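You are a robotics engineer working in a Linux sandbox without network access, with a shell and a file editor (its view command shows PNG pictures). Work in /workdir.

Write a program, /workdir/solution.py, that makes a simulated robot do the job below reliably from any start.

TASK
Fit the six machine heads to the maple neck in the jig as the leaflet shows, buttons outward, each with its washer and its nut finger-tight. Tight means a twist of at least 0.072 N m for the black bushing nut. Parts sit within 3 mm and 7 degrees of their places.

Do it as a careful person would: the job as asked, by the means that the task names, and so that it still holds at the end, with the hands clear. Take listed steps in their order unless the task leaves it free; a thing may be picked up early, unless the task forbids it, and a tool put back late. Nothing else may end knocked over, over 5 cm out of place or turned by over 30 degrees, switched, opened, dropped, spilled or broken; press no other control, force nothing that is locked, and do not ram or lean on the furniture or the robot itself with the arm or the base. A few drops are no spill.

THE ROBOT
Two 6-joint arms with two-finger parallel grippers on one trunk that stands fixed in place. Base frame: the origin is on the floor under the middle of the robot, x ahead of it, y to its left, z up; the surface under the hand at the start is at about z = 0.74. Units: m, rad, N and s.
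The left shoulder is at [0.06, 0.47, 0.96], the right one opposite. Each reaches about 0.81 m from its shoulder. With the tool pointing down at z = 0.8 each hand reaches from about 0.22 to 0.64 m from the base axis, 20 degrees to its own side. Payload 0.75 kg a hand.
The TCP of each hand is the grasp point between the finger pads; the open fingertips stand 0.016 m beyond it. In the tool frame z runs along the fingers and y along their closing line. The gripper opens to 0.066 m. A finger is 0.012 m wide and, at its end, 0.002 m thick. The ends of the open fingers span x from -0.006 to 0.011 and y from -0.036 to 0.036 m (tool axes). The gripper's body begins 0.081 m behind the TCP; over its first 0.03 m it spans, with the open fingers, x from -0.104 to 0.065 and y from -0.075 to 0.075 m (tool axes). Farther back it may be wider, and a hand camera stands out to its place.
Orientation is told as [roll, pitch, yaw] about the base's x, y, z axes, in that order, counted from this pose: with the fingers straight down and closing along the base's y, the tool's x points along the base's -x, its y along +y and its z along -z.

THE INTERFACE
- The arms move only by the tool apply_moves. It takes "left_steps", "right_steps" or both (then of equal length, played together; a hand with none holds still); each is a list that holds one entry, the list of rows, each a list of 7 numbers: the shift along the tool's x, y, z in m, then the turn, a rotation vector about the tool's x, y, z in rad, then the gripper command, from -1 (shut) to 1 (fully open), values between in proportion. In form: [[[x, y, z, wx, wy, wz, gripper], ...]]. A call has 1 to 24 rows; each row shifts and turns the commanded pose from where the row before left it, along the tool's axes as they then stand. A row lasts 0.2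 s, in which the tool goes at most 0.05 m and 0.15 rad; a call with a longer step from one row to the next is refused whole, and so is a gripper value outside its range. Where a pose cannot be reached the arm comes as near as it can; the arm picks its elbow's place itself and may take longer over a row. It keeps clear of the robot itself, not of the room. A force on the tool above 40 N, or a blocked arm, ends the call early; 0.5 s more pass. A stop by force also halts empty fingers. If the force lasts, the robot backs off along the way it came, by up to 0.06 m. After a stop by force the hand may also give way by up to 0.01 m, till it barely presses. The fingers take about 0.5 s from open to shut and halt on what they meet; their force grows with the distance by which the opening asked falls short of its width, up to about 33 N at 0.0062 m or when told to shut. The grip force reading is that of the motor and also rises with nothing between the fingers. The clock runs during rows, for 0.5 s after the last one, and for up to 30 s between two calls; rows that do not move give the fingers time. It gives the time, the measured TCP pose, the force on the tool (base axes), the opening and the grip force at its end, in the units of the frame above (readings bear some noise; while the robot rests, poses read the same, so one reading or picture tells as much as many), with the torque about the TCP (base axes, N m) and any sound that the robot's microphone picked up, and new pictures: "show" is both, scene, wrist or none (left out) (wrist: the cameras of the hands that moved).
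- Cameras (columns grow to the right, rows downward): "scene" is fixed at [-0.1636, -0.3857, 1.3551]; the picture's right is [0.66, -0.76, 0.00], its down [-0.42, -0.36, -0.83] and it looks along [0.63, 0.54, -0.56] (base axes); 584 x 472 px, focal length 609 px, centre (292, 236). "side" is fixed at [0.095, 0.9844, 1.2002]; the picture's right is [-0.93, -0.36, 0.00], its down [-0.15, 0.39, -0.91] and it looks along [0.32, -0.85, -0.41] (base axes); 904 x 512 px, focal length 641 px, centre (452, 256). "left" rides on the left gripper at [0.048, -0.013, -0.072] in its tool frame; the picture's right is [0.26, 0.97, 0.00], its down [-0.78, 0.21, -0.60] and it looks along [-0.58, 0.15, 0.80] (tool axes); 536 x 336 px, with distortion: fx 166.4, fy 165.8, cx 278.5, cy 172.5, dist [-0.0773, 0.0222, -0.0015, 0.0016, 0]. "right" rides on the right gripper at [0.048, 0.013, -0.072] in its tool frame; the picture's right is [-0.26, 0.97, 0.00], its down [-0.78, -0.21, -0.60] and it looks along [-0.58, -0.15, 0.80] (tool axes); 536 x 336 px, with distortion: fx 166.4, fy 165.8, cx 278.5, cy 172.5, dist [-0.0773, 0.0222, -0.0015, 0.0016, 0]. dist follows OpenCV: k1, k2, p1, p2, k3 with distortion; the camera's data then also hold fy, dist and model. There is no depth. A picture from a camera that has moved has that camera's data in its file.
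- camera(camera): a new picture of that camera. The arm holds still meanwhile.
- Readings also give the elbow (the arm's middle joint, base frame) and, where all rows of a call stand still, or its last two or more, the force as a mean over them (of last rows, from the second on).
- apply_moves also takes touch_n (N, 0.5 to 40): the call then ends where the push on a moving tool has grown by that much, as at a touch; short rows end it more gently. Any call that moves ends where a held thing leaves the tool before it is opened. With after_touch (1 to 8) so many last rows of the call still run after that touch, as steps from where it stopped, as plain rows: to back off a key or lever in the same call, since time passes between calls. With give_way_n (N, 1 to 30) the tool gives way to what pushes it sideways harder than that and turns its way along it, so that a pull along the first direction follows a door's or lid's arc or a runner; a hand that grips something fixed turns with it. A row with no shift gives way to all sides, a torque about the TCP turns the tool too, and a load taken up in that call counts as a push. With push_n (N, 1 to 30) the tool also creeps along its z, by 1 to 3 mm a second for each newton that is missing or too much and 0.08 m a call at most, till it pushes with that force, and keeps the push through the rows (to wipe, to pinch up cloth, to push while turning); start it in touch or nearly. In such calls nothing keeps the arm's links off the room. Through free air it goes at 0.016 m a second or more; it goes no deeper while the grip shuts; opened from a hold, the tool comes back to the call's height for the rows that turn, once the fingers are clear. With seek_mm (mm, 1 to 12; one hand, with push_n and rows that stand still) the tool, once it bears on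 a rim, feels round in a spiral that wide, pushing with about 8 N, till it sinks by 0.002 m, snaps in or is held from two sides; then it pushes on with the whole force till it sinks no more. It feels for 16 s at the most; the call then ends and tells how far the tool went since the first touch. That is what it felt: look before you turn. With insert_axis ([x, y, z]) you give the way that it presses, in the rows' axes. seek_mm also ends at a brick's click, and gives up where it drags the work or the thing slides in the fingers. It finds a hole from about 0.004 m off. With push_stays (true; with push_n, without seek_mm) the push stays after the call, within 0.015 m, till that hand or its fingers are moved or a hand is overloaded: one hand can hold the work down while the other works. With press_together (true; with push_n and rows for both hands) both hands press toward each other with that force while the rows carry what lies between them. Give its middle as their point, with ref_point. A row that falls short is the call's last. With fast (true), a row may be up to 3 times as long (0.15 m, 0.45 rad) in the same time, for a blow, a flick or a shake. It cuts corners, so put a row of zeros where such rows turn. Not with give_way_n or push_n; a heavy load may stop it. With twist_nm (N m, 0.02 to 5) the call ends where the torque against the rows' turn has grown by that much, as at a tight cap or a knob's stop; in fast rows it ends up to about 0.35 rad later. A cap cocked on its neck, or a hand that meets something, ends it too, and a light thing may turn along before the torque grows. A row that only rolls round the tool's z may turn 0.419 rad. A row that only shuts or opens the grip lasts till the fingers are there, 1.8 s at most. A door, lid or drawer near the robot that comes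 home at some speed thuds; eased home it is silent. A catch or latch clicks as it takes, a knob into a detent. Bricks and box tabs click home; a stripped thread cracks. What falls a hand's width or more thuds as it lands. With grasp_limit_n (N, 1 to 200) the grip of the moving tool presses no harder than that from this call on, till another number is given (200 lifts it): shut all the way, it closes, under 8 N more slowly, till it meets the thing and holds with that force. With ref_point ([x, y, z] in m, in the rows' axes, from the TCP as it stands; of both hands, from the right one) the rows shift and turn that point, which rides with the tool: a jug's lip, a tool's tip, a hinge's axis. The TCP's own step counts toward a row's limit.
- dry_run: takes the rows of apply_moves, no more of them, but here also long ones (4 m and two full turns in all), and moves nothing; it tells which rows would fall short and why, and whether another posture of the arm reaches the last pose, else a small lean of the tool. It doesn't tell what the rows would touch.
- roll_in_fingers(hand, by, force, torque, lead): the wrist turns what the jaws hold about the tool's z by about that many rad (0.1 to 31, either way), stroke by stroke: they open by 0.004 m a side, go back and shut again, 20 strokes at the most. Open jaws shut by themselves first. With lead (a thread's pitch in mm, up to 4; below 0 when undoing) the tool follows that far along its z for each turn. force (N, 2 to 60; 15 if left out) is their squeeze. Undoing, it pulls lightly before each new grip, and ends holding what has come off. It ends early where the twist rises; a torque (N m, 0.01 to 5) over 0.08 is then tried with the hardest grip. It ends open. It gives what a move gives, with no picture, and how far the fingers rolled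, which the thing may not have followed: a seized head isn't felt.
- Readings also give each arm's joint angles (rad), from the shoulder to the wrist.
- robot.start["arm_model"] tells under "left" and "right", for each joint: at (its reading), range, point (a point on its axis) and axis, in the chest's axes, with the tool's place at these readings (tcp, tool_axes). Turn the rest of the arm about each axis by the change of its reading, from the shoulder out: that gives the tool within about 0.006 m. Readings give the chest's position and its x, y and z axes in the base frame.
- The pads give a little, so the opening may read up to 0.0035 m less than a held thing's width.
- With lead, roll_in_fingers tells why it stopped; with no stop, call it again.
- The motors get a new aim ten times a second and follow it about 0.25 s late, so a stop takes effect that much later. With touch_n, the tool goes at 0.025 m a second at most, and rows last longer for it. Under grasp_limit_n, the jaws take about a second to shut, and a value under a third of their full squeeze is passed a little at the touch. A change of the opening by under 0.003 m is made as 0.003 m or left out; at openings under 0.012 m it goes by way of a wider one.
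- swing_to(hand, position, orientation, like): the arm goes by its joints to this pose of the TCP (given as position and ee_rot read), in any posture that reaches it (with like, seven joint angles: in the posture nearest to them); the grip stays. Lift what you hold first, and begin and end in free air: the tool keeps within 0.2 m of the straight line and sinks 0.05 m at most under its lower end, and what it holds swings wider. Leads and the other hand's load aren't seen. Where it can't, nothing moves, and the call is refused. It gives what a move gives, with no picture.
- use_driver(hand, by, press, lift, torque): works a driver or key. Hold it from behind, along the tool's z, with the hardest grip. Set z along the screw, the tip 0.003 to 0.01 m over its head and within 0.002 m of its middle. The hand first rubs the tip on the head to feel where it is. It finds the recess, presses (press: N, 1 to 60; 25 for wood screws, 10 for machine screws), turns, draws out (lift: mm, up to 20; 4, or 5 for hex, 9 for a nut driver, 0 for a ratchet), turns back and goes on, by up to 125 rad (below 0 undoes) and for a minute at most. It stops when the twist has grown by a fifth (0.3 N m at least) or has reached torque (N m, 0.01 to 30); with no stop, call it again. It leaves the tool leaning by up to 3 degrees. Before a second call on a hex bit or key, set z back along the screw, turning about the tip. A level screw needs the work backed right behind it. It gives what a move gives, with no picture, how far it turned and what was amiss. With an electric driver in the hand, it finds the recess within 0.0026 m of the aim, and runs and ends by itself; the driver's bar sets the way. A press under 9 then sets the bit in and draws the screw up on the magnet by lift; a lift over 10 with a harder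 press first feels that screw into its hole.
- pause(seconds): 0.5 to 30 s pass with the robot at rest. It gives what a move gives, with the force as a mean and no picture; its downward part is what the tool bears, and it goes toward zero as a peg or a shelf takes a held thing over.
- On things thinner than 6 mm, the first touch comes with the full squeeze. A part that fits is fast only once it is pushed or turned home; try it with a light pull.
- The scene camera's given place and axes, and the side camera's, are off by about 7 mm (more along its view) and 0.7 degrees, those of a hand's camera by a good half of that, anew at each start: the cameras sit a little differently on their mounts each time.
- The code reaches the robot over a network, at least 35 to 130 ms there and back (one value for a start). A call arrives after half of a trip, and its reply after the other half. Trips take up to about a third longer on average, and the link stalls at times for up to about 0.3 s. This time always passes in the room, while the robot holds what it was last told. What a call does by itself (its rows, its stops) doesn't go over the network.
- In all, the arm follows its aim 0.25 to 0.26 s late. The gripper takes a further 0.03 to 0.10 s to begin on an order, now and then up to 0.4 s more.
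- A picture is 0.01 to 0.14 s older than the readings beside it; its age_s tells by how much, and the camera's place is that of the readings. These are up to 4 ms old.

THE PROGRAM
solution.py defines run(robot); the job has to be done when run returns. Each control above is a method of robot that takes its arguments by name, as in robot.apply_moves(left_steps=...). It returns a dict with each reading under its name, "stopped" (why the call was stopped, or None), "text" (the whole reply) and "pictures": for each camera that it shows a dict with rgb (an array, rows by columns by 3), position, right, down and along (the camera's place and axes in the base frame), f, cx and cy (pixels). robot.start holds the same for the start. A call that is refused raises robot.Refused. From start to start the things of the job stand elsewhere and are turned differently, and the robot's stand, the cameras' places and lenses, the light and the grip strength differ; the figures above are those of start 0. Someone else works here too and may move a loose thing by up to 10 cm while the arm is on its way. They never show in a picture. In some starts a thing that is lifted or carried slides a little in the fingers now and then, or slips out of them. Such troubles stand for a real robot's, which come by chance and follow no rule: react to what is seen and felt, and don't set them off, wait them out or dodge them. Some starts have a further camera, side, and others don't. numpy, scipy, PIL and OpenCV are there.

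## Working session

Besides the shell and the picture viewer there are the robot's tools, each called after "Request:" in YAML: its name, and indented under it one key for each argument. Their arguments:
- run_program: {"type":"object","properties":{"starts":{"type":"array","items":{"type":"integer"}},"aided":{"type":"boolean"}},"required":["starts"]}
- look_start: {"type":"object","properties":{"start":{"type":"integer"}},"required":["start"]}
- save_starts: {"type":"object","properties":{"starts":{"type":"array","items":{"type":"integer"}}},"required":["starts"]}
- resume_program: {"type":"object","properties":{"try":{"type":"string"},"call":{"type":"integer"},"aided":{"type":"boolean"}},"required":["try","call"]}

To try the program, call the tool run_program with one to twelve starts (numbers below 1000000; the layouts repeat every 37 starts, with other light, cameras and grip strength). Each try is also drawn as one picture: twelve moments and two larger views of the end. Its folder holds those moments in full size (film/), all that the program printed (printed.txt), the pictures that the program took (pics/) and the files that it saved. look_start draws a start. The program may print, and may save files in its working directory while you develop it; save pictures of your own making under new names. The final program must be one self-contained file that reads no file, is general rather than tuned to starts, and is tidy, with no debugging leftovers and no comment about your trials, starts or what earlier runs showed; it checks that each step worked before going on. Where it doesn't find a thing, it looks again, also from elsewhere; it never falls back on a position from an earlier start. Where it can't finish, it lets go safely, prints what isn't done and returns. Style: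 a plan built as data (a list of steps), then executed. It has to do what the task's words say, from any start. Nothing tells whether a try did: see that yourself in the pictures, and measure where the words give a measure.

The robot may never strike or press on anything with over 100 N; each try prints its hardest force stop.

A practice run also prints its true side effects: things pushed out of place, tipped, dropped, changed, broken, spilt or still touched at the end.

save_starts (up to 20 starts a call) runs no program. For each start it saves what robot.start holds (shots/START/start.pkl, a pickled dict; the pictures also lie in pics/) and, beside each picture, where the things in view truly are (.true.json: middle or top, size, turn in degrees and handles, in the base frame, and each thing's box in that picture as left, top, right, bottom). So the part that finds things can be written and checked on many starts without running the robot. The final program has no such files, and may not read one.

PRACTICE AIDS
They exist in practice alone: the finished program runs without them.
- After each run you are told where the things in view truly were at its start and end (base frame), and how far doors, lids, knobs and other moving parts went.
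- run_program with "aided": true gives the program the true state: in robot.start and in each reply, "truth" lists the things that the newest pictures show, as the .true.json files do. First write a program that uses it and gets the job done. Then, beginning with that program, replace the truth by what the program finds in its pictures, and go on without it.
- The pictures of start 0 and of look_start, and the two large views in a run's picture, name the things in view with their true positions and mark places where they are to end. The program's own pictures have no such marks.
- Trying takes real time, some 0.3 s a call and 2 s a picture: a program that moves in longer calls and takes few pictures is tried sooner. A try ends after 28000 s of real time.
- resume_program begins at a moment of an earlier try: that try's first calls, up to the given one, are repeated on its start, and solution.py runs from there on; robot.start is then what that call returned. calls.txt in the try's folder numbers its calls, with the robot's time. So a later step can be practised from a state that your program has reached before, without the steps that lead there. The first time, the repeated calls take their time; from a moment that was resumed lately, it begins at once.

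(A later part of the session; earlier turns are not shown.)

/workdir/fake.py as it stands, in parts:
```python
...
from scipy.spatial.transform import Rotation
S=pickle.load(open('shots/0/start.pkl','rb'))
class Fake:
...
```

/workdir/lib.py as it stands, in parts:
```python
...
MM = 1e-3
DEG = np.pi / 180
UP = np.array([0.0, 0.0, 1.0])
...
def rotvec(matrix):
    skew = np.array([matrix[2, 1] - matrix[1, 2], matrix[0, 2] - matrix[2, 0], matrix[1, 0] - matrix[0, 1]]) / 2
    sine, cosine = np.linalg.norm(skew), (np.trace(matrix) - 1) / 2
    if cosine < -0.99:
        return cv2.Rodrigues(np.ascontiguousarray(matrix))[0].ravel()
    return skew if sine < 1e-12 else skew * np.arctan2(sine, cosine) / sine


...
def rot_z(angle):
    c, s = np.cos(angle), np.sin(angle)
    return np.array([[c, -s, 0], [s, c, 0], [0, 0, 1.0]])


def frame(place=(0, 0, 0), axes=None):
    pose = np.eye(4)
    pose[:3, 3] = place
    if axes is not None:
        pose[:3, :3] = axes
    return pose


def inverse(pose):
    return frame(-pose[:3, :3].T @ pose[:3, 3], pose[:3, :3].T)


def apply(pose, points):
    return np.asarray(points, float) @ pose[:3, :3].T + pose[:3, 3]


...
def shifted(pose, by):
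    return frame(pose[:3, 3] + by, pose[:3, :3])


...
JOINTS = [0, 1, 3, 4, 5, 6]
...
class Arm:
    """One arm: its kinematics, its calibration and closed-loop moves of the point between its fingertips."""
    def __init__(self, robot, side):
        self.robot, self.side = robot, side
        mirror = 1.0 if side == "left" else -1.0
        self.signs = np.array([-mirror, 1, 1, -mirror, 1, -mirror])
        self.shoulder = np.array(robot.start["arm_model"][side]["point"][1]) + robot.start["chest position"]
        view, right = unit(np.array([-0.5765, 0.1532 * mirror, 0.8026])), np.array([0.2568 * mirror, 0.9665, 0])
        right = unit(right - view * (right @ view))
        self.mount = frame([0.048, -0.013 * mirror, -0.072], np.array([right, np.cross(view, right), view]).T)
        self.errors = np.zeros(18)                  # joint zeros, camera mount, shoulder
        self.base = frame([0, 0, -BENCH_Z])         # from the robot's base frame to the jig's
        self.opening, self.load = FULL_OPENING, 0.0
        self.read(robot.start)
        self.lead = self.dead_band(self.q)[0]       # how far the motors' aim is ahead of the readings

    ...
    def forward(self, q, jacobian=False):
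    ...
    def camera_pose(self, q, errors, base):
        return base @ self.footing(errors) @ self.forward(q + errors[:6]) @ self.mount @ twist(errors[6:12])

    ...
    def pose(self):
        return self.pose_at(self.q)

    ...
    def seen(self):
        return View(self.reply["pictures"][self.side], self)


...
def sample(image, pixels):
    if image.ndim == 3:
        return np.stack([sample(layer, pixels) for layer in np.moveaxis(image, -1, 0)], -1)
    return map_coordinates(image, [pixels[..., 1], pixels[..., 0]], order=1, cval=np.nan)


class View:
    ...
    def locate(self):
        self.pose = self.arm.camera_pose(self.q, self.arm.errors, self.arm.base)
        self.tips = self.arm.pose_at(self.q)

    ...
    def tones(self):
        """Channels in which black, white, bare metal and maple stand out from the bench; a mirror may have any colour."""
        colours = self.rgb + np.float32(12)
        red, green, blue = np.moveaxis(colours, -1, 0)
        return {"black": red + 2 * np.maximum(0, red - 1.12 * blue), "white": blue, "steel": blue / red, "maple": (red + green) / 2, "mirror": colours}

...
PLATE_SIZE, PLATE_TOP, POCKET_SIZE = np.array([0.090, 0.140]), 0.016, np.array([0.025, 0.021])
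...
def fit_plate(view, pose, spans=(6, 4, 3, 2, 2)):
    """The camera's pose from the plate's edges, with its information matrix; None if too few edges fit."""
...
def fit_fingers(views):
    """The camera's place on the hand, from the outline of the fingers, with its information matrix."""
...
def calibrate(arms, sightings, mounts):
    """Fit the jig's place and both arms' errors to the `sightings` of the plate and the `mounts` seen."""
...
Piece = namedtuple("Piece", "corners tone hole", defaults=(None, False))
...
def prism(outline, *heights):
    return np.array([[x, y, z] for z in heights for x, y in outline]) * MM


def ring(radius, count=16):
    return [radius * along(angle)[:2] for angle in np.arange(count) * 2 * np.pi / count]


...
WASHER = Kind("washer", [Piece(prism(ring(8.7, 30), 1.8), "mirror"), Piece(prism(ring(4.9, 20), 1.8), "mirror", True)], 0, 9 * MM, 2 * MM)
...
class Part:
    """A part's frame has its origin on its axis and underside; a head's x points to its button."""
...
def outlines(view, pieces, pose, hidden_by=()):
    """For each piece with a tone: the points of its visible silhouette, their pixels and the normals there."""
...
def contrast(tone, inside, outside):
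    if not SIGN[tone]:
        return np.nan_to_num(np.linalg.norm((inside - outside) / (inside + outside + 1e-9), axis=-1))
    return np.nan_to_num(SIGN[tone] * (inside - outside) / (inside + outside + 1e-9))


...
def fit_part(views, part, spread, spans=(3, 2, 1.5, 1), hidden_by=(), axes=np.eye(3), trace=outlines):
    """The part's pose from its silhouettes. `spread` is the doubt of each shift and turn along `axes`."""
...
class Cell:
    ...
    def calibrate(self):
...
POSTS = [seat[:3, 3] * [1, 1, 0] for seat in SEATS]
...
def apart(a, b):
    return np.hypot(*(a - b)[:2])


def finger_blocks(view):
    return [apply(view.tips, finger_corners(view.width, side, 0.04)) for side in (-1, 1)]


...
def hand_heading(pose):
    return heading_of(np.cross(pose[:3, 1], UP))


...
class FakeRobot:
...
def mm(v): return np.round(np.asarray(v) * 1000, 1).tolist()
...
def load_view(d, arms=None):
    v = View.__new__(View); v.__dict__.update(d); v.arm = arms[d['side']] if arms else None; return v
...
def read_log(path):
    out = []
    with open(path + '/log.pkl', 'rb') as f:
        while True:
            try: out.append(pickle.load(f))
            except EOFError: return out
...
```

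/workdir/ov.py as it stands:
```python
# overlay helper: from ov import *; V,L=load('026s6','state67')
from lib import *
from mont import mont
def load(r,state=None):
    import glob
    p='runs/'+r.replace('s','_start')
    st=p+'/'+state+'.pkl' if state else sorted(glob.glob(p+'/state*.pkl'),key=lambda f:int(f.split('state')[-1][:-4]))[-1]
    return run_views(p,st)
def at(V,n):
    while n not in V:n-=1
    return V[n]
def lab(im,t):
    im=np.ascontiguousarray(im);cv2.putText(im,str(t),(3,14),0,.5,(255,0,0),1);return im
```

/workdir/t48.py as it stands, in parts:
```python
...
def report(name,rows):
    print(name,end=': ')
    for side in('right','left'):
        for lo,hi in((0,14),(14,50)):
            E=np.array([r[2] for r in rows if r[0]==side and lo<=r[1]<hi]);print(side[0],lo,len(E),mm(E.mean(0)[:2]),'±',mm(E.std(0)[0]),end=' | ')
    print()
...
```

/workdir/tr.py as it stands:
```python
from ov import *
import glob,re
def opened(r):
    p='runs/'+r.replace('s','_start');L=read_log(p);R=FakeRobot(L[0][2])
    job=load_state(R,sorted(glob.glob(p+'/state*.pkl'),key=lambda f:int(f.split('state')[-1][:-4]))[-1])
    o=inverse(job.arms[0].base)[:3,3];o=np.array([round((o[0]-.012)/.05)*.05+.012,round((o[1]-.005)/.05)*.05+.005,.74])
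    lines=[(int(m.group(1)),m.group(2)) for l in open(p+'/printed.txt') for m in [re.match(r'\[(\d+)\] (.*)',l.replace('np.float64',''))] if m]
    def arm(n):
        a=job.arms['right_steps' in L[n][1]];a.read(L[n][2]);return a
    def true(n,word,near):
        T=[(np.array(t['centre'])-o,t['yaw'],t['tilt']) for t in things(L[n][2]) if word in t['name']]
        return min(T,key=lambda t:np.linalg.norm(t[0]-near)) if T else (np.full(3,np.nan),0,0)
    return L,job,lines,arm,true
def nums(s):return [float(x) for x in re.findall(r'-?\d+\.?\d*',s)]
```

```bash
cd /workdir; cat > t49.py <<'E'
import t48
from t48 import *
for LIM,R,r,z,pitch in((9,8.7,4.9,1.8,.2),(.15,8.8,5.05,1.6,.2),(.15,8.8,5.05,1.6,.05),(.4,8.8,5.05,1.6,.05),(.15,9,5.15,1.5,.05)):
    t48.LIM=LIM
    W=WASHER._replace(pieces=[Piece(prism(ring(R,30),z),'mirror'),Piece(prism(ring(r,20),z),'mirror',True)])
    A,B,C,Z=[],[],[],[]
    for d in D:
        if 'hand' not in d or d['t'][2]>3:continue
        v=load_view(d['near']);t=d['t'][0];p=frame([t[0],t[1],0.008*(t[2]>.005)])
        f=fit_part([v],Part(W,p),np.r_[3*MM,3*MM,1e-6,.002,.002,.01],(2,1.5,1),trace=top_edges,hidden_by=finger_blocks(v))
        held=inverse(d['grip'])@f.pose;held[1,3]=0
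        h=load_view(d['hand']);H=rot_z(hand_heading(h.tips));tru_=apply(h.tips,d['tin']);P=h.tips@held;key=(d['near']['side'],np.arccos(-v.tips[2,2])/DEG)
        g=fit_part([h],Part(W,P),np.r_[1.5*MM,.3*MM,.1*MM,.02,pitch,.01],(3,2,1.5,1),axes=H,trace=top_edges,hidden_by=finger_blocks(h))
        A.append((*key,H.T@(tru_-P[:3,3])));B.append((*key,H.T@(tru_-g.place)));Z.append((*key,[(tru_-g.place)[2],g.quality/1e3]))
    print(LIM,R,r,z,pitch);report(' pickup',A);report(' in hand',B);report(' z,q',Z)
E
python3 t49.py
```

```text
9 8.7 4.9 1.8 0.2
 pickup: r 0 13 [1.0, 0.2] ± 1.1 | r 14 21 [1.4, 0.2] ± 0.8 | l 0 5 [1.4, -0.1] ± 0.7 | l 14 15 [3.0, 0.2] ± 1.2 | 
 in hand: r 0 13 [0.8, 0.1] ± 1.1 | r 14 21 [1.3, 0.1] ± 0.8 | l 0 5 [0.7, -0.0] ± 0.6 | l 14 15 [2.9, 0.4] ± 1.1 | 
 z,q: r 0 13 [0.8, 0.8] ± 0.5 | r 14 21 [1.1, 0.8] ± 0.4 | l 0 5 [0.7, 0.8] ± 0.7 | l 14 15 [1.1, 0.7] ± 0.6 | 
0.15 8.8 5.05 1.6 0.2
 pickup: r 0 13 [0.8, 0.2] ± 1.1 | r 14 21 [1.1, 0.2] ± 0.7 | l 0 5 [1.2, -0.1] ± 0.7 | l 14 15 [2.6, 0.2] ± 1.3 | 
 in hand: r 0 13 [0.6, 0.1] ± 1.1 | r 14 21 [1.9, 0.1] ± 1.5 | l 0 5 [0.6, -0.0] ± 0.3 | l 14 15 [3.6, 0.2] ± 1.8 | 
 z,q: r 0 13 [0.8, 0.9] ± 0.5 | r 14 21 [1.1, 0.8] ± 0.4 | l 0 5 [0.7, 0.9] ± 0.7 | l 14 15 [1.1, 0.7] ± 0.6 | 
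0.15 8.8 5.05 1.6 0.05
 pickup: r 0 13 [0.8, 0.2] ± 1.1 | r 14 21 [1.1, 0.2] ± 0.7 | l 0 5 [1.2, -0.1] ± 0.7 | l 14 15 [2.6, 0.2] ± 1.3 | 
 in hand: r 0 13 [0.6, 0.1] ± 1.1 | r 14 21 [1.7, 0.2] ± 1.7 | l 0 5 [0.6, -0.0] ± 0.3 | l 14 15 [3.6, 0.2] ± 1.9 | 
 z,q: r 0 13 [0.9, 0.9] ± 0.5 | r 14 21 [1.1, 0.8] ± 0.4 | l 0 5 [0.7, 0.9] ± 0.7 | l 14 15 [1.1, 0.7] ± 0.6 | 
0.4 8.8 5.05 1.6 0.05
 pickup: r 0 13 [0.8, 0.2] ± 1.1 | r 14 21 [1.0, 0.2] ± 0.7 | l 0 5 [1.2, -0.1] ± 0.7 | l 14 15 [2.5, 0.2] ± 1.2 | 
 in hand: r 0 13 [0.7, 0.1] ± 1.1 | r 14 21 [1.8, 0.1] ± 1.7 | l 0 5 [0.7, 0.0] ± 0.4 | l 14 15 [3.4, 0.3] ± 1.7 | 
 z,q: r 0 13 [0.9, 0.9] ± 0.5 | r 14 21 [1.1, 0.8] ± 0.4 | l 0 5 [0.7, 0.9] ± 0.7 | l 14 15 [1.1, 0.6] ± 0.6 | 
0.15 9 5.15 1.5 0.05
 pickup: r 0 13 [0.8, 0.2] ± 1.1 | r 14 21 [1.1, 0.2] ± 0.7 | l 0 5 [1.3, -0.1] ± 0.7 | l 14 15 [2.5, 0.2] ± 1.3 | 
 in hand: r 0 13 [0.6, 0.2] ± 1.1 | r 14 21 [1.7, 0.2] ± 1.7 | l 0 5 [0.7, -0.0] ± 0.3 | l 14 15 [3.4, 0.2] ± 1.8 | 
 z,q: r 0 13 [0.9, 0.9] ± 0.5 | r 14 21 [1.1, 0.8] ± 0.4 | l 0 5 [0.7, 0.9] ± 0.7 | l 14 15 [1.1, 0.7] ± 0.6 | 
```

```bash
cd /workdir; cat > t50.py <<'E'
import t48
from t48 import *
t48.LIM=.15
W=WASHER._replace(pieces=[Piece(prism(ring(8.8,30),1.6),'mirror'),Piece(prism(ring(5.05,20),1.6),'mirror',True)])
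rows=[];rows2=[]
for s in (4,11,12,17,20,22,25,27,31):
    L,job,lines,arm,true=opened(f'027s{s}')
    for n,l in lines:
        if l.startswith('  on post washer') and nums(l)[4]>.6:
            v=arm(n).seen();c=v.tips[:3,3];t,_,tl=true(n,'washer',c*[1,1,0]+.04*UP)
            if tl>3 or apart(t,c)>.015:continue
            p=frame([t[0],t[1],.0387]);post=min(POSTS,key=lambda q:apart(q,t))
            shaft=[prism(ring(4.5),40,47.5)+post,prism(ring(3.0),47.5,59)+post]
            f=fit_part([v],Part(W,p),np.r_[3*MM,3*MM,1e-6,.002,.002,.01],(2,1.5,1),hidden_by=shaft)
            rows.append((v.arm.side,np.arccos(-v.tips[2,2])/DEG,rot_z(hand_heading(v.tips)).T@(p[:3,3]-f.place)))
report('on post',rows)
for d in D:
    if 'hand' in d and d['near']['side']=='left' and np.arccos(-d['near']['tips'][2,2])>.3:
        v=load_view(d['near']);G=d['grip'];H=rot_z(hand_heading(G)).T;h=load_view(d['hand'])
        print(d['s'],d['n'],'true-tips at pick',mm(H@(d['t'][0]-v.tips[:3,3])),'grip shift',mm(H@(G[:3,3]-v.tips[:3,3])),'true-tips in hand',mm(H@G[:3,:3]@d['tin']),'tilts',np.round([np.arccos(-P[2,2])/DEG for P in (v.tips,G,h.tips)],1))
E
python3 t50.py
```

```text
on post: r 0 16 [0.2, 0.3] ± 0.6 | r 14 20 [-0.1, 0.1] ± 0.4 | l 0 5 [0.1, -0.0] ± 0.8 | l 14 9 [0.8, 0.1] ± 0.8 | 
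11 381 true-tips at pick [-3.8, -0.7, -1.1] grip shift [0.2, 1.5, -0.1] true-tips in hand [-3.3, -0.0, -1.3] tilts [24.2 24.2 24.1]
17 434 true-tips at pick [-0.6, 1.1, -2.4] grip shift [2.1, 0.6, 0.4] true-tips in hand [-0.8, 0.5, -2.2] tilts [36.  36.6 36.3]
22 391 true-tips at pick [-1.3, 0.0, -1.2] grip shift [2.0, -1.4, 0.3] true-tips in hand [-0.3, 0.2, -0.3] tilts [24.  24.6 24.4]
22 501 true-tips at pick [-2.2, -0.1, 0.6] grip shift [2.6, -1.2, -0.0] true-tips in hand [-1.9, -0.5, -0.4] tilts [18.  18.6 18.6]
22 536 true-tips at pick [-3.7, -0.4, -1.2] grip shift [1.3, 1.2, 0.2] true-tips in hand [-2.2, -0.0, -0.9] tilts [24.3 24.2 24.1]
22 568 true-tips at pick [-1.4, 0.6, -0.6] grip shift [1.8, -1.3, 0.1] true-tips in hand [-0.3, -0.1, 0.4] tilts [17.9 18.3 18.3]
25 396 true-tips at pick [-1.9, 0.8, -2.6] grip shift [2.5, 1.0, -0.0] true-tips in hand [-2.1, 0.3, -2.2] tilts [36.2 36.3 35.5]
25 515 true-tips at pick [-1.7, 2.1, -2.2] grip shift [1.2, -1.9, -0.2] true-tips in hand [-1.5, 0.4, -2.4] tilts [36.3 36.3 36.4]
25 554 true-tips at pick [-4.0, 1.6, -1.2] grip shift [0.4, -0.8, -0.0] true-tips in hand [-1.8, 0.3, -0.7] tilts [24.1 24.4 24.2]
25 657 true-tips at pick [-2.9, -0.0, -0.5] grip shift [1.4, 2.0, 0.3] true-tips in hand [-1.7, 0.4, -1.4] tilts [24.2 24.5 24.1]
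27 458 true-tips at pick [-2.5, 0.6, -2.1] grip shift [1.1, -3.2, 0.1] true-tips in hand [-2.2, 0.4, -2.7] tilts [30.  30.3 30.1]
27 506 true-tips at pick [-3.1, 1.6, -2.6] grip shift [0.9, 0.6, -0.0] true-tips in hand [-2.8, -0.1, -2.5] tilts [36.2 36.3 35.6]
27 603 true-tips at pick [-2.0, -0.3, -2.5] grip shift [1.2, 0.2, -0.0] true-tips in hand [-2.0, 0.2, -2.6] tilts [29.9 30.  29.6]
31 437 true-tips at pick [-3.0, 1.6, -0.8] grip shift [0.3, 3.1, -0.1] true-tips in hand [-0.9, 0.2, -0.5] tilts [18.1 18.1 18.2]
31 512 true-tips at pick [-3.3, 1.1, -0.9] grip shift [2.7, 2.7, 0.4] true-tips in hand [-2.0, 0.3, -0.8] tilts [18.1 18.5 18.4]
```

```bash
cd /workdir; cat > t49.py <<'E'
import t48
from t48 import *
def slide(h,W,P,H,trace,xs):
    sc=[]
    for x in xs:
        s=[np.tanh(contrast(tone,*(sample(h.tones[tone],px+w*nm) for w in(-.8,.8)))/SAT) for tone,_,px,nm in trace(h,W.pieces,shifted(P,H[:,0]*x),finger_blocks(h))]
        sc.append(np.mean([np.mean(e) for e in s]) if s else 0)
    return np.array(sc)
for LIM,R,r,z,SAT in((9,8.7,4.9,1.8,.1),(.15,8.8,5.05,1.6,.1),(.15,8.8,5.05,1.6,.05),(.15,9,5.15,1.6,.1)):
    t48.LIM=LIM
    W=WASHER._replace(pieces=[Piece(prism(ring(R,30),z),'mirror'),Piece(prism(ring(r,20),z),'mirror',True)])
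    A,B,C,Z=[],[],[],[]
    for d in D:
        if 'hand' not in d or d['t'][2]>3:continue
        v=load_view(d['near']);t=d['t'][0];p=frame([t[0],t[1],0.008*(t[2]>.005)])
        f=fit_part([v],Part(W,p),np.r_[3*MM,3*MM,1e-6,.002,.002,.01],(2,1.5,1),trace=top_edges,hidden_by=finger_blocks(v))
        held=inverse(v.tips)@f.pose;held[1,3]=0
        h=load_view(d['hand']);H=rot_z(hand_heading(h.tips));tru_=apply(h.tips,d['tin']);P=h.tips@held;key=(d['near']['side'],np.arccos(-v.tips[2,2])/DEG)
        xs=np.arange(-3.5,3.6,.25)*MM;sc=slide(h,W,P,H,top_edges,xs);Q=shifted(P,H[:,0]*xs[sc.argmax()])
        g=fit_part([h],Part(W,Q),np.r_[1.*MM,.3*MM,.1*MM,.02,.05,.01],(1.5,1),axes=H,trace=top_edges,hidden_by=finger_blocks(h))
        A.append((*key,H.T@(tru_-P[:3,3])));B.append((*key,H.T@(tru_-g.place)));C.append((*key,H.T@(tru_-Q[:3,3])));Z.append((*key,[(tru_-g.place)[2],g.quality/1e3]))
    print(LIM,R,r,z,SAT);report(' pickup',A);report(' slide',C);report(' in hand',B);report(' z,q',Z)
    print(np.round([b[2][0]*1e3 for b in B],1))
E
python3 t49.py
```

```text
9 8.7 4.9 1.8 0.1
 pickup: r 0 13 [-0.1, 0.2] ± 1.0 | r 14 21 [0.7, 0.2] ± 0.8 | l 0 5 [0.4, -0.1] ± 0.8 | l 14 15 [1.6, 0.2] ± 0.9 | 
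 slide: r 0 13 [0.5, 0.2] ± 0.6 | r 14 21 [0.6, 0.2] ± 0.7 | l 0 5 [0.5, -0.1] ± 0.3 | l 14 15 [1.1, 0.2] ± 1.2 | 
 in hand: r 0 13 [0.5, 0.1] ± 0.5 | r 14 21 [0.6, 0.1] ± 0.7 | l 0 5 [0.6, -0.0] ± 0.4 | l 14 15 [1.1, 0.2] ± 1.1 | 
 z,q: r 0 13 [0.8, 0.9] ± 0.5 | r 14 21 [1.0, 0.9] ± 0.4 | l 0 5 [0.6, 0.8] ± 0.7 | l 14 15 [1.1, 0.8] ± 0.5 | 
[ 1.8  1.2  1.5  1.3  1.1  1.6 -0.1  0.6  0.7  0.1  1.1  0.9  0.4  0.3  0.2  0.2  0.4  0.1  0.2  0.4  0.1 -0.3  0.4  0.3  0.3  0.2  0.8  0.1  0.2  1.   0.5  2.1 -0.   3.4  2.5  2.1 -1.5  0.1  0.4
 -0.4  1.4  2.2  0.2  1.2  0.4  1.   0.3  0.2  0.7  0.2  1.5  0.3  0.9  0.8]
0.15 8.8 5.05 1.6 0.1
 pickup: r 0 13 [-0.3, 0.2] ± 1.0 | r 14 21 [0.3, 0.2] ± 0.8 | l 0 5 [0.1, -0.1] ± 0.8 | l 14 15 [1.1, 0.2] ± 1.1 | 
 slide: r 0 13 [0.4, 0.2] ± 0.6 | r 14 21 [1.3, 0.2] ± 1.9 | l 0 5 [0.7, -0.1] ± 0.5 | l 14 15 [1.8, 0.2] ± 1.6 | 
 in hand: r 0 13 [0.4, 0.1] ± 0.5 | r 14 21 [1.3, 0.2] ± 1.9 | l 0 5 [0.7, -0.0] ± 0.4 | l 14 15 [1.8, 0.2] ± 1.6 | 
 z,q: r 0 13 [0.8, 0.9] ± 0.5 | r 14 21 [1.0, 0.9] ± 0.5 | l 0 5 [0.6, 0.9] ± 0.7 | l 14 15 [1.1, 0.8] ± 0.5 | 
[ 1.6  1.2  5.3  4.6  0.8  0.8 -0.2  0.5  0.2  0.1  0.6  0.4  0.1  0.3 -0.3  0.1  4.9  0.2  4.   0.2  4.6 -0.7 -0.2 -0.3  0.4  0.4  0.5  0.3  0.4  1.3  0.4  1.7 -0.4  3.   2.2  1.8  2.2  3.4  4.3
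 -0.4  0.6  1.4  0.   0.9  3.7  0.3 -0.7  0.3  0.5  3.9  1.2 -0.2  0.9  0.9]
0.15 8.8 5.05 1.6 0.05
 pickup: r 0 13 [-0.3, 0.2] ± 1.0 | r 14 21 [0.3, 0.2] ± 0.8 | l 0 5 [0.1, -0.1] ± 0.8 | l 14 15 [1.1, 0.2] ± 1.1 | 
 slide: r 0 13 [0.3, 0.2] ± 0.6 | r 14 21 [0.4, 0.2] ± 1.1 | l 0 5 [0.6, -0.1] ± 0.6 | l 14 15 [0.7, 0.2] ± 1.0 | 
 in hand: r 0 13 [0.3, 0.1] ± 0.5 | r 14 21 [0.5, 0.2] ± 1.2 | l 0 5 [0.7, -0.0] ± 0.4 | l 14 15 [0.8, 0.1] ± 1.1 | 
 z,q: r 0 13 [0.8, 0.9] ± 0.5 | r 14 21 [1.0, 0.9] ± 0.5 | l 0 5 [0.6, 0.9] ± 0.7 | l 14 15 [1.1, 0.9] ± 0.5 | 
[ 1.6  1.2  1.4  1.3  0.8  0.8 -0.3  0.5  0.2  0.1  0.6  0.4  0.1  0.3 -0.3  0.1  4.9  0.2 -0.   0.2 -0.2 -0.7 -0.2 -0.3  0.4  0.4  0.5  0.3  0.4  1.3  0.4  1.7 -0.4  3.   2.2  1.8 -1.6 -0.2  0.1
 -0.4  0.6  1.4  0.   0.9 -0.1  0.3 -0.7  0.3  0.5  0.1  1.2 -0.2  0.9  0.9]
0.15 9 5.15 1.6 0.1
 pickup: r 0 13 [-0.2, 0.2] ± 1.0 | r 14 21 [0.4, 0.2] ± 0.8 | l 0 5 [0.3, -0.1] ± 0.8 | l 14 15 [1.2, 0.2] ± 1.1 | 
 slide: r 0 13 [0.6, 0.2] ± 0.6 | r 14 21 [1.3, 0.2] ± 2.1 | l 0 5 [0.7, -0.1] ± 0.5 | l 14 15 [2.2, 0.2] ± 1.9 | 
 in hand: r 0 13 [0.4, 0.2] ± 0.6 | r 14 21 [1.4, 0.1] ± 2.1 | l 0 5 [0.7, -0.0] ± 0.4 | l 14 15 [2.2, 0.1] ± 2.0 | 
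 z,q: r 0 13 [0.8, 0.9] ± 0.5 | r 14 21 [1.0, 0.9] ± 0.5 | l 0 5 [0.6, 0.9] ± 0.7 | l 14 15 [1.1, 0.8] ± 0.5 | 
[ 1.8  1.3  5.3  4.6  1.   0.9 -0.2  0.6  0.2  0.2  4.6  0.5  0.2  0.5 -0.2  0.3  4.8  0.3  4.   0.2  4.6 -0.7 -0.2 -0.3  0.5  0.5  0.6  0.3  0.5  1.4  0.3  1.7 -0.4  3.   2.2  6.3 -1.5  3.5  4.4
 -0.4  0.5  1.6  0.   0.9  3.7  0.3 -0.8  0.3  0.5  4.3  1.3 -0.2  1.   1. ]
```

```bash
cd /workdir; cat > t51.py <<'E'
from tr import *
OUT={}
for s in (4,11,12,17,20,22,25,27,31):
    L,job,lines,arm,true=opened(f'027s{s}')
    old={a.side:(a.errors.copy(),a.base.copy()) for a in job.arms}
    end=[n for n,l in lines if l.startswith('== find the parts')][0];last=[n for n,l in lines if l.startswith('== lay the heel')][0]
    S=[];V={a:[] for a in job.arms};S2=[]
    for n in range(3,last):
        if L[n][2].get('pictures'):
            v=arm(n).seen();v.n=n
            if n<=end:V[v.arm].append(v)
            if np.linalg.norm(v.pose[:3,3])<.36:
                f=fit_plate(v,v.pose,(4,3,2,2))
                if f:(S if n<=end else S2).append((v,*f))
    M={a:fit_fingers(V[a][-8:]) for a in job.arms}
    seat={n for n,l in lines if l.startswith('  at seat')}
    def err(S):return {a.side:mm(np.mean([rot_z(hand_heading(v.tips)).T@(p-a.camera_pose(v.q,a.errors,a.base))[:3,3] for v,p,_ in S if v.arm is a and v.n in seat] or [np.zeros(3)],0)) for a in job.arms}
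    print(s,len(S),len(S2),err(S2),end=' -> ')
    calibrate(job.arms,S+S2,M);print(err(S2))
    OUT[s]=(old,{a.side:(a.errors.copy(),a.base.copy()) for a in job.arms},L[0][2]['arm_model'],L[0][2]['chest position'])
pickle.dump(OUT,open('v/recal.pkl','wb'))
E
python3 t51.py
cat > t52.py <<'E'
import t48
from t48 import *
CAL=pickle.load(open('v/recal.pkl','rb'));S0=pickle.load(open('shots/0/start.pkl','rb'))
def view(d,key,which):
    st=dict(S0,arm_model=CAL[d['s']][2]);st['chest position']=CAL[d['s']][3];a=Arm(FakeRobot(st),d[key]['side']);a.errors,a.base=CAL[d['s']][which][a.side]
    v=load_view(d[key]);v.arm=a;v.locate();return v
def slide(h,W,P,H,xs):
    return np.array([np.mean([np.mean(np.tanh(contrast(tone,*(sample(h.tones[tone],px+w*nm) for w in(-.8,.8)))/.07)) for tone,_,px,nm in outlines(h,W.pieces,shifted(P,H[:,0]*x),finger_blocks(h))]) for x in xs])
for which,z in((0,1.8),(1,1.8),(1,1.6)):
    W=WASHER._replace(pieces=[Piece(prism(ring(8.7,30),z),'mirror'),Piece(prism(ring(4.9,20),z),'mirror',True)])
    A,B=[],[]
    for d in D:
        if 'hand' not in d or d['t'][2]>3:continue
        v=view(d,'near',which);t=d['t'][0];p=frame([t[0],t[1],0.008*(t[2]>.005)])
        f=fit_part([v],Part(W,p),np.r_[3*MM,3*MM,1e-6,.002,.002,.01],(2,1.5,1),hidden_by=finger_blocks(v))
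        held=inverse(v.tips)@f.pose;held[1,3]=0
        h=view(d,'hand',which);H=rot_z(hand_heading(h.tips));tru_=apply(d['hand']['tips'],d['tin']);P=h.tips@held;key=(d['near']['side'],np.arccos(-v.tips[2,2])/DEG)
        xs=np.arange(-3.5,3.6,.25)*MM;sc=slide(h,W,P,H,xs);Q=shifted(P,H[:,0]*xs[sc.argmax()])
        g=fit_part([h],Part(W,Q),np.r_[1.*MM,.3*MM,.1*MM,.02,.05,.01],(1.5,1),axes=H,hidden_by=finger_blocks(h))
        A.append((*key,rot_z(hand_heading(v.tips)).T@(p[:3,3]-f.place)));B.append((*key,H.T@(tru_-g.place),d['s']))
    print(which,z);report(' bench',A);report(' in hand',B)
    print(' '.join(f"{b[3]}{b[0][0]}:{b[2][0]*1e3:.1f}" for b in B if b[1]>14))
E
python3 t52.py
```

```text
4 16 27 {'left': [0.0, 0.2, -0.1], 'right': [0.3, 0.1, 0.6]} -> {'left': [-0.0, 0.2, 0.2], 'right': [0.4, 0.2, 0.3]}
11 17 28 {'left': [0.0, 0.1, -0.1], 'right': [-0.0, 0.6, -0.2]} -> {'left': [-0.0, 0.1, -0.1], 'right': [-0.1, 0.3, -0.2]}
12 16 43 {'left': [-0.1, -0.2, -0.7], 'right': [-0.1, 0.2, -0.2]} -> {'left': [-0.2, -0.1, -0.4], 'right': [0.0, 0.3, -0.0]}
17 16 28 {'left': [0.2, -0.0, -0.2], 'right': [0.1, -0.1, -0.3]} -> {'left': [0.0, 0.1, -0.1], 'right': [0.1, -0.1, -0.1]}
20 16 26 {'left': [0.6, 0.1, -0.0], 'right': [0.0, 0.0, 0.0]} -> {'left': [0.3, 0.1, -0.0], 'right': [0.0, 0.0, 0.0]}
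22 16 23 {'left': [1.4, 0.4, 1.0], 'right': [0.0, 0.0, 0.0]} -> {'left': [1.5, 0.3, 0.5], 'right': [0.0, 0.0, 0.0]}
25 16 25 {'left': [-0.0, 0.1, -0.1], 'right': [-0.4, 0.5, -0.4]} -> {'left': [-0.0, -0.0, -0.2], 'right': [-0.2, 0.4, -0.1]}
27 16 25 {'left': [-0.0, 0.2, -0.1], 'right': [0.1, 0.1, -0.2]} -> {'left': [-0.1, 0.1, -0.0], 'right': [0.0, 0.1, -0.2]}
31 16 24 {'left': [1.4, -0.3, 0.2], 'right': [0.1, 0.3, -0.1]} -> {'left': [1.0, -0.1, -0.0], 'right': [-0.0, 0.2, -0.2]}
0 1.8
 bench: r 0 13 [0.4, -0.1] ± 0.5 | r 14 21 [0.1, -0.2] ± 0.7 | l 0 5 [0.1, 0.4] ± 0.5 | l 14 15 [0.8, 0.5] ± 0.6 | 
 in hand: r 0 13 [0.5, 0.1] ± 0.5 | r 14 21 [0.6, 0.1] ± 0.7 | l 0 5 [0.6, -0.1] ± 0.4 | l 14 15 [1.1, 0.2] ± 1.0 | 
4r:1.5 4r:1.3 4r:1.6 11r:0.6 11l:0.7 11r:1.1 11r:0.9 12r:0.2 12r:0.4 17r:0.2 17r:0.4 17l:0.2 17r:-0.3 17r:0.3 22r:0.5 22l:2.1 22r:-0.0 22l:3.2 22l:2.5 22l:2.1 25r:-1.5 25l:0.1 25l:0.4 25l:-0.4 25r:1.4 25l:2.2 27r:0.2 27r:1.2 27l:0.4 27r:1.0 27l:0.3 27l:0.1 31r:0.7 31r:0.2 31l:1.5 31l:0.9
1 1.8
 bench: r 0 13 [0.4, -0.1] ± 0.4 | r 14 21 [0.4, -0.1] ± 0.6 | l 0 5 [-0.0, 0.0] ± 0.4 | l 14 15 [0.6, 0.5] ± 0.6 | 
 in hand: r 0 13 [0.6, 0.2] ± 0.6 | r 14 21 [0.8, 0.1] ± 0.5 | l 0 5 [0.4, -0.0] ± 0.3 | l 14 15 [1.2, 0.1] ± 1.1 | 
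4r:1.4 4r:0.8 4r:1.7 11r:0.5 11l:0.8 11r:1.2 11r:1.0 12r:0.4 12r:1.3 17r:0.3 17r:0.9 17l:0.5 17r:0.4 17r:0.9 22r:0.7 22l:2.5 22r:0.1 22l:2.8 22l:3.1 22l:2.2 25r:-0.5 25l:0.0 25l:0.6 25l:-0.3 25r:1.1 25l:2.1 27r:0.6 27r:1.5 27l:0.6 27r:1.3 27l:0.3 27l:0.2 31r:0.6 31r:0.2 31l:1.0 31l:1.1
1 1.6
 bench: r 0 13 [0.2, -0.0] ± 0.5 | r 14 21 [0.2, -0.1] ± 0.6 | l 0 5 [-0.2, -0.0] ± 0.4 | l 14 15 [0.3, 0.4] ± 0.6 | 
 in hand: r 0 13 [0.5, 0.2] ± 0.6 | r 14 21 [0.5, 0.1] ± 0.5 | l 0 5 [0.2, -0.1] ± 0.3 | l 14 15 [0.9, 0.1] ± 1.1 | 
4r:1.2 4r:0.5 4r:1.5 11r:0.3 11l:0.6 11r:1.0 11r:0.9 12r:0.2 12r:0.9 17r:0.1 17r:0.5 17l:0.1 17r:-0.0 17r:0.7 22r:0.5 22l:2.3 22r:-0.2 22l:2.6 22l:2.9 22l:2.1 25r:-0.8 25l:-0.4 25l:0.2 25l:-0.6 25r:0.9 25l:1.9 27r:0.3 27r:1.2 27l:0.3 27r:1.1 27l:-0.0 27l:-0.1 31r:0.4 31r:-0.1 31l:0.8 31l:0.9
```

```bash
cd /workdir; cat > t53.py <<'E'
from tr import *
for s in map(int,sys.argv[2:]):
    L,job,lines,arm,true=opened(f'027s{s}')
    last=[n for n,l in lines if l.startswith('== lay the heel')][0]
    for n in range(3,last):
        if L[n][2].get('pictures') and sys.argv[1]+'_steps' in L[n][1]:
            v=arm(n).seen()
            if np.linalg.norm(v.pose[:3,3])<.36:
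                f=fit_plate(v,v.pose,(4,3,2,2))
                if f:
                    H=rot_z(hand_heading(v.tips)).T;p=f[0];ch=p@inverse(v.pose)
                    print(s,n,'d',round(np.linalg.norm(v.pose[:3,3])*1e3),'tilt',round(np.arccos(-v.tips[2,2])/DEG),'cam',mm(H@(p-v.pose)[:3,3]),'rot',mm(H@rotvec(ch[:3,:3])),'plate shift',mm(H@(apply(ch,PLATE_TOP*UP)-PLATE_TOP*UP)),'sd',mm(np.sqrt(np.diag(np.linalg.inv(f[1])))[:3]),np.round(v.q,2),round(L[n][2]['pictures'][sys.argv[1]].get('age_s',0),2))
E
python3 t53.py left 22 31 | cut -c1-200
```

```text
22 19 d 267 tilt 10 cam [0.7, 0.1, 0.8] rot [0.2, -1.7, -1.8] plate shift [1.0, -0.0, 1.0] sd [0.9, 1.3, 0.5] [ 0.8  0.8  0.7  0.   1.4 -0. ] 0.03
22 20 d 217 tilt 17 cam [0.8, -0.2, 0.7] rot [1.2, 3.2, -1.1] plate shift [0.1, -0.0, 0.4] sd [0.6, 0.6, 0.3] [ 0.9  1.   0.5 -0.2  1.5  1. ] 0.03
22 21 d 267 tilt 35 cam [0.8, 1.3, -1.7] rot [-1.5, -2.1, -2.2] plate shift [1.0, 0.7, -1.2] sd [0.6, 0.6, 0.4] [ 0.9  0.4  1.7 -0.7  0.7  1.2] 0.02
22 23 d 204 tilt 9 cam [-1.6, 0.5, 0.5] rot [-2.1, -1.1, -0.3] plate shift [-1.4, 0.1, 0.6] sd [0.5, 0.7, 0.3] [ 0.8  1.1  0.4 -0.   1.4  0. ] 0.03
22 24 d 249 tilt 33 cam [0.2, 0.2, -0.8] rot [2.3, -3.8, 0.8] plate shift [0.7, 0.7, -0.0] sd [0.6, 0.7, 0.3] [ 0.6  0.5  1.5  0.6  0.8 -1.2] 0.02
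22 25 d 235 tilt 23 cam [-0.8, -2.4, 0.0] rot [2.3, 0.6, 3.0] plate shift [-0.8, -1.6, -0.1] sd [0.7, 0.5, 0.3] [ 0.6  1.1  0.4  0.4  1.5 -1.2] 0.04
22 26 d 318 tilt 36 cam [1.2, -0.7, 0.1] rot [0.2, 2.5, 3.9] plate shift [1.0, 0.3, -0.5] sd [0.8, 0.9, 0.6] [ 0.3  1.   0.5  0.6  1.5 -1.3] 0.02
22 28 d 198 tilt 40 cam [0.0, -0.0, -1.2] rot [-3.4, -0.4, -2.9] plate shift [0.0, -0.9, -1.0] sd [0.3, 0.4, 0.2] [ 0.8  0.5  1.7 -0.7  0.2  0.8] 0.03
22 34 d 284 tilt 0 cam [0.9, -1.5, 0.5] rot [2.2, -4.3, -1.8] plate shift [1.4, -1.2, 0.5] sd [0.3, 0.5, 0.5] [ 0.5  0.9  0.7  0.   1.5 -0.1] 0.04
22 35 d 296 tilt 1 cam [0.0, 1.1, -1.7] rot [0.3, -4.7, -3.0] plate shift [1.0, 0.5, -0.6] sd [0.8, 0.8, 0.8] [ 0.8  0.5  1.5  0.   1.1 -0.1] 0.03
22 53 d 131 tilt 25 cam [1.7, 0.3, 0.9] rot [0.3, -2.4, -1.0] plate shift [1.9, 0.3, 1.0] sd [0.3, 0.3, 0.2] [ 0.8  1.   0.9  0.1  0.8 -0.1] 0.02
22 69 d 180 tilt 12 cam [-1.9, 0.2, 0.2] rot [-1.2, -3.1, -0.5] plate shift [-1.4, -0.1, 0.4] sd [0.4, 0.5, 0.3] [ 0.8  1.1  0.4  0.   1.4 -0.1] 0.03
22 89 d 123 tilt 35 cam [1.6, -0.5, 1.2] rot [-2.5, 0.1, -3.7] plate shift [1.8, -0.9, 1.1] sd [0.2, 0.3, 0.2] [ 0.9  1.1  0.7 -0.4  0.8  0.7] 0.05
22 115 d 184 tilt 13 cam [-2.8, -0.2, 0.2] rot [0.6, -3.8, 1.4] plate shift [-2.2, -0.0, 0.5] sd [0.4, 0.6, 0.3] [ 0.8  1.1  0.4  0.   1.4 -0.1] 0.02
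22 133 d 156 tilt 12 cam [1.2, 0.1, 1.0] rot [2.1, -3.0, -0.5] plate shift [1.5, 0.3, 1.2] sd [0.3, 0.4, 0.3] [ 0.7  1.1  0.7  0.1  1.2 -0.1] 0.05
22 158 d 183 tilt 13 cam [-2.7, -0.2, 0.2] rot [1.1, -5.2, 0.9] plate shift [-1.8, 0.1, 0.6] sd [0.5, 0.6, 0.4] [ 0.8  1.1  0.4  0.   1.4 -0.1] 0.03
22 161 d 178 tilt 12 cam [-2.9, -0.2, -0.1] rot [1.5, -4.1, 0.1] plate shift [-2.3, 0.1, 0.2] sd [0.4, 0.6, 0.3] [ 0.8  1.1  0.4  0.   1.4 -0.1] 0.03
22 180 d 153 tilt 13 cam [1.4, 0.5, 1.1] rot [-0.1, -2.0, -1.1] plate shift [1.6, 0.4, 1.2] sd [0.3, 0.4, 0.2] [ 0.8  1.   0.7  0.   1.1 -0.1] 0.04
22 206 d 180 tilt 12 cam [-3.4, -0.3, 0.2] rot [1.1, -3.9, 1.6] plate shift [-2.8, -0.0, 0.4] sd [0.5, 0.7, 0.4] [ 0.8  1.1  0.4  0.   1.4 -0.1] 0.03
22 225 d 129 tilt 27 cam [1.1, 1.3, 1.0] rot [-0.1, -1.8, -0.1] plate shift [1.3, 1.3, 1.0] sd [0.4, 0.4, 0.2] [ 0.8  1.   0.8  0.3  0.9 -0.7] 0.03
22 237 d 201 tilt 14 cam [-5.4, -0.1, -0.5] rot [0.3, -4.8, 0.7] plate shift [-4.5, -0.0, -0.2] sd [0.6, 0.8, 0.4] [ 0.8  1.1  0.3  0.   1.4 -0.1] 0.05
22 255 d 167 tilt 6 cam [1.2, 0.6, 0.8] rot [1.4, -4.1, -2.0] plate shift [1.7, 0.5, 1.2] sd [0.4, 0.9, 0.3] [ 0.8  1.   0.8  0.   1.2 -0. ] 0.04
22 271 d 188 tilt 13 cam [-4.4, 0.1, -0.7] rot [-1.1, -7.0, -0.3] plate shift [-3.2, -0.1, -0.3] sd [0.6, 0.8, 0.4] [ 0.8  1.1  0.4  0.   1.4 -0.1] 0.03
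31 19 d 283 tilt 14 cam [-0.1, -0.2, 0.1] rot [-0.5, -1.1, 0.3] plate shift [0.2, -0.3, 0.2] sd [1.1, 1.4, 0.6] [ 0.8  1.   0.4  0.   1.6 -0. ] 0.08
31 20 d 242 tilt 28 cam [0.3, 0.4, -0.1] rot [0.9, 0.6, -0.8] plate shift [0.2, 0.4, -0.2] sd [0.6, 0.6, 0.3] [ 1.1  1.1  0.4 -0.5  1.6  1.4] 0.07
31 22 d 291 tilt 35 cam [-0.1, 1.4, -0.8] rot [-0.7, -1.2, -3.3] plate shift [-0.1, 0.6, -0.5] sd [0.9, 0.7, 0.5] [ 1.   0.4  1.7 -0.7  0.7  1.2] 0.07
31 24 d 223 tilt 15 cam [0.2, 0.2, 0.7] rot [-0.2, -1.3, -0.0] plate shift [0.4, 0.1, 0.8] sd [0.6, 0.7, 0.3] [ 0.8  1.   0.5 -0.   1.4  0. ] 0.08
31 25 d 258 tilt 37 cam [0.1, 0.5, -0.5] rot [0.3, -2.5, -0.0] plate shift [0.5, 0.5, -0.0] sd [0.6, 0.7, 0.2] [ 0.6  0.5  1.5  0.7  0.7 -1.2] 0.09
31 26 d 236 tilt 29 cam [0.1, 0.0, 0.2] rot [0.2, 0.1, 1.5] plate shift [0.1, 0.2, 0.2] sd [0.7, 0.5, 0.2] [ 0.6  1.   0.5  0.4  1.4 -1.2] 0.07
31 27 d 304 tilt 37 cam [-0.1, -1.4, 0.3] rot [-1.2, 6.3, 2.2] plate shift [-1.2, -1.2, -1.0] sd [0.8, 0.8, 0.5] [ 0.4  1.1  0.4  0.6  1.5 -1.3] 0.07
31 29 d 221 tilt 44 cam [0.1, 0.3, -0.6] rot [-2.7, -0.8, -3.7] plate shift [0.3, -0.7, -0.5] sd [0.5, 0.4, 0.2] [ 0.9  0.5  1.7 -0.7  0.2  0.8] 0.08
31 35 d 291 tilt 3 cam [0.8, -1.8, 0.2] rot [1.8, -6.0, 0.7] plate shift [2.0, -1.3, 0.4] sd [0.3, 0.5, 0.5] [ 0.5  1.   0.6 -0.   1.5  0. ] 0.08
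31 36 d 300 tilt 0 cam [0.4, 0.6, -1.4] rot [2.0, -4.1, -0.3] plate shift [1.2, 0.9, -0.5] sd [0.8, 0.9, 0.8] [ 0.8  0.6  1.4 -0.   1.2 -0. ] 0.09
31 53 d 131 tilt 30 cam [1.4, -0.6, 0.1] rot [0.3, -4.6, -0.5] plate shift [1.9, -0.6, 0.4] sd [0.2, 0.2, 0.2] [ 0.8  1.   0.9 -0.1  0.8  0.2] 0.08
31 97 d 188 tilt 15 cam [-2.2, -0.5, 0.1] rot [0.7, -2.5, 1.4] plate shift [-1.8, -0.3, 0.3] sd [0.4, 0.5, 0.3] [ 0.8  1.2  0.3 -0.   1.4 -0. ] 0.08
31 116 d 155 tilt 19 cam [1.3, -0.7, 0.4] rot [0.2, -3.6, 0.1] plate shift [1.8, -0.7, 0.6] sd [0.3, 0.3, 0.2] [ 0.7  1.   0.8 -0.1  1.1  0.2] 0.09
31 123 d 189 tilt 15 cam [-0.8, -0.3, 0.3] rot [0.8, -1.2, 0.8] plate shift [-0.6, -0.2, 0.4] sd [0.5, 0.5, 0.3] [ 0.8  1.1  0.4 -0.   1.4 -0. ] 0.07
31 141 d 222 tilt 1 cam [-0.4, -0.2, -1.7] rot [10.5, -10.3, -0.6] plate shift [0.9, 0.9, 0.9] sd [1.5, 1.1, 0.6] [ 1.   1.   0.8 -0.1  1.4  0.2] 0.06
31 179 d 188 tilt 16 cam [-0.9, -0.2, 0.1] rot [0.9, -5.2, 1.0] plate shift [-0.1, -0.0, 0.5] sd [0.5, 0.6, 0.3] [ 0.8  1.1  0.4 -0.   1.4  0. ] 0.07
31 192 d 162 tilt 17 cam [1.1, 0.2, 0.1] rot [1.1, -3.4, 0.2] plate shift [1.5, 0.4, 0.4] sd [0.3, 0.5, 0.2] [ 0.8  1.1  0.7 -0.   1.2 -0. ] 0.09
31 216 d 192 tilt 15 cam [-1.8, -0.5, 0.0] rot [0.9, -2.6, 1.0] plate shift [-1.4, -0.3, 0.2] sd [0.5, 0.7, 0.4] [ 0.8  1.1  0.3 -0.   1.4 -0. ] 0.07
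31 235 d 173 tilt 13 cam [1.7, -0.1, 0.7] rot [1.3, 0.8, 0.5] plate shift [1.6, 0.1, 0.6] sd [0.6, 1.3, 0.3] [ 0.8  0.9  0.9 -0.   1.1  0.1] 0.07
31 245 d 189 tilt 15 cam [-2.2, 0.2, -0.7] rot [-0.2, -8.0, -0.1] plate shift [-0.9, 0.2, -0.1] sd [0.6, 0.8, 0.4] [ 0.8  1.1  0.4 -0.   1.4 -0. ] 0.09
31 264 d 156 tilt 28 cam [1.2, -0.5, -0.2] rot [-0.1, -1.9, -1.5] plate shift [1.5, -0.6, -0.1] sd [0.4, 0.3, 0.3] [ 0.9  1.1  0.6 -0.3  1.   0.7] 0.09
31 279 d 184 tilt 15 cam [-2.2, -0.2, -0.4] rot [0.0, -5.3, -0.5] plate shift [-1.4, -0.2, -0.1] sd [0.5, 0.7, 0.3] [ 0.8  1.2  0.3 -0.   1.4 -0. ] 0.1
```

```bash
cd /workdir; cat > t54.py <<'E'
from tr import *
for s in (4,11,12,17,20,22,25,27,31):
    L=read_log(f'runs/027_start{s}');R=FakeRobot(L[0][2])
    for side in('left','right'):
        a=Arm(R,side);M=[];Q=[]
        for _,kw,r in L[1:400]:
            if side+'_steps' in kw:
                q=np.array(r[side+'_joint angles'])[JOINTS];M.append(r[side+'_position']-a.forward(q)[:3,3]);Q.append(q)
        q0=np.array(R.start[side+'_joint angles'])[JOINTS]
        print(s,side,'miss',mm(np.mean(M,0)),mm(np.std(M,0)),'start',mm(R.start[side+'_position']-a.forward(q0)[:3,3]),'shoulder',mm(a.shoulder), 'q range',np.round([np.max(Q,0)[1],np.min(Q,0)[2]],3).tolist())
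print(R.start['arm_model']['left'],R.start['chest position'],R.start['chest axes'])
E
python3 t54.py
```

```text
4 left miss [0.2, -0.2, -0.0] [0.3, 0.3, 0.4] start [0.0, 0.1, -0.1] shoulder [59.9, 470.1, 960.1] q range [1.154, 0.483]
4 right miss [0.2, -0.1, -0.2] [0.3, 0.3, 0.4] start [0.4, 0.2, -0.1] shoulder [59.9, -469.9, 960.1] q range [1.161, 0.234]
11 left miss [-0.0, -0.0, -0.2] [0.3, 0.3, 0.4] start [-0.0, 0.2, -0.6] shoulder [60.1, 470.0, 960.2] q range [1.161, 0.29]
11 right miss [-0.1, 0.1, -0.2] [0.3, 0.3, 0.4] start [-0.5, -0.3, -0.0] shoulder [60.1, -470.0, 960.2] q range [1.133, 0.361]
12 left miss [-0.1, 0.0, 0.1] [0.3, 0.3, 0.3] start [0.3, -0.1, -0.3] shoulder [60.1, 470.0, 959.9] q range [1.124, 0.417]
12 right miss [-0.1, 0.0, 0.0] [0.3, 0.3, 0.4] start [0.2, -0.0, -0.0] shoulder [60.1, -470.0, 959.9] q range [1.11, 0.349]
17 left miss [0.1, -0.1, -0.3] [0.3, 0.3, 0.4] start [-0.0, 0.1, 0.1] shoulder [60.0, 470.1, 960.2] q range [1.171, 0.258]
17 right miss [0.1, -0.1, -0.2] [0.3, 0.3, 0.4] start [0.2, -0.2, 0.3] shoulder [60.0, -469.9, 960.2] q range [1.145, 0.33]
20 left miss [0.1, -0.0, -0.1] [0.3, 0.3, 0.3] start [-0.2, 0.1, -0.1] shoulder [59.9, 470.0, 960.1] q range [1.087, 0.316]
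20 right miss [0.1, 0.2, -0.1] [0.3, 0.2, 0.3] start [0.3, -0.1, -0.2] shoulder [59.9, -470.0, 960.1] q range [1.093, 0.396]
22 left miss [0.0, 0.0, -0.1] [0.3, 0.3, 0.4] start [0.1, -0.3, 0.0] shoulder [60.0, 469.9, 960.1] q range [1.133, 0.307]
22 right miss [0.1, 0.1, -0.1] [0.3, 0.3, 0.4] start [0.3, 0.1, 0.1] shoulder [60.0, -470.1, 960.1] q range [1.093, 0.356]
25 left miss [0.1, 0.1, 0.0] [0.3, 0.3, 0.4] start [0.2, -0.3, 0.4] shoulder [60.0, 469.9, 960.0] q range [1.154, 0.398]
25 right miss [0.1, 0.2, 0.0] [0.3, 0.3, 0.4] start [0.0, 0.1, 0.6] shoulder [60.0, -470.1, 960.0] q range [1.134, 0.291]
27 left miss [-0.1, -0.1, -0.0] [0.3, 0.3, 0.4] start [-0.1, -0.1, 0.1] shoulder [60.2, 470.1, 960.0] q range [1.14, 0.384]
27 right miss [-0.2, -0.0, -0.0] [0.3, 0.3, 0.4] start [-0.3, 0.2, -0.2] shoulder [60.2, -469.9, 960.0] q range [1.178, 0.3]
31 left miss [0.3, -0.1, 0.0] [0.3, 0.3, 0.4] start [0.7, -0.1, 0.3] shoulder [59.8, 470.0, 960.0] q range [1.166, 0.239]
31 right miss [0.4, -0.1, -0.0] [0.3, 0.3, 0.4] start [0.3, 0.1, -0.7] shoulder [59.8, -470.0, 960.0] q range [1.107, 0.342]
{'at': [0.26738, 0.10053, 0.0, 1.63293, 0.00122, 1.42384, 0.26616], 'range': [[-3.05433, 3.05433], [-1.81514, 1.22173], [0.0, 0.0], [0.03491, 3.10669], [-3.05433, 3.05433], [-1.8326, 2.19911], [-3.05433, 3.05433]], 'point': [[0.06, 0.47, -0.048], [0.06, 0.47, 0.0], [0.06, 0.47, 0.0], [0.1462, 0.4464, 0.2925], [0.3365, 0.3942, 0.2601], [0.4317, 0.3682, 0.2439], [0.4301, 0.3685, 0.1392]], 'axis': [[0.0, 0.0, -1.0], [0.2642, 0.9645, 0.0], [0.0, 0.0, 0.0], [0.2642, 0.9645, 0.0], [-0.9517, 0.2607, 0.1621], [0.2641, 0.9645, -0.0012], [0.0155, -0.003, 0.9999]], 'slides': [False, False, False, False, False, False, False], 'tcp': [0.4287, 0.3688, 0.0442], 'tool_axes': [[-0.9999, 0.0003, 0.0147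], [0.0003, 1.0, 0.003], [-0.0147, 0.003, -0.9999]]} [-0.0002, -0.0, 0.96] [[1.0, 0.0, 0.0], [0.0, 1.0, 0.0], [0.0, 0.0, 1.0]]
```

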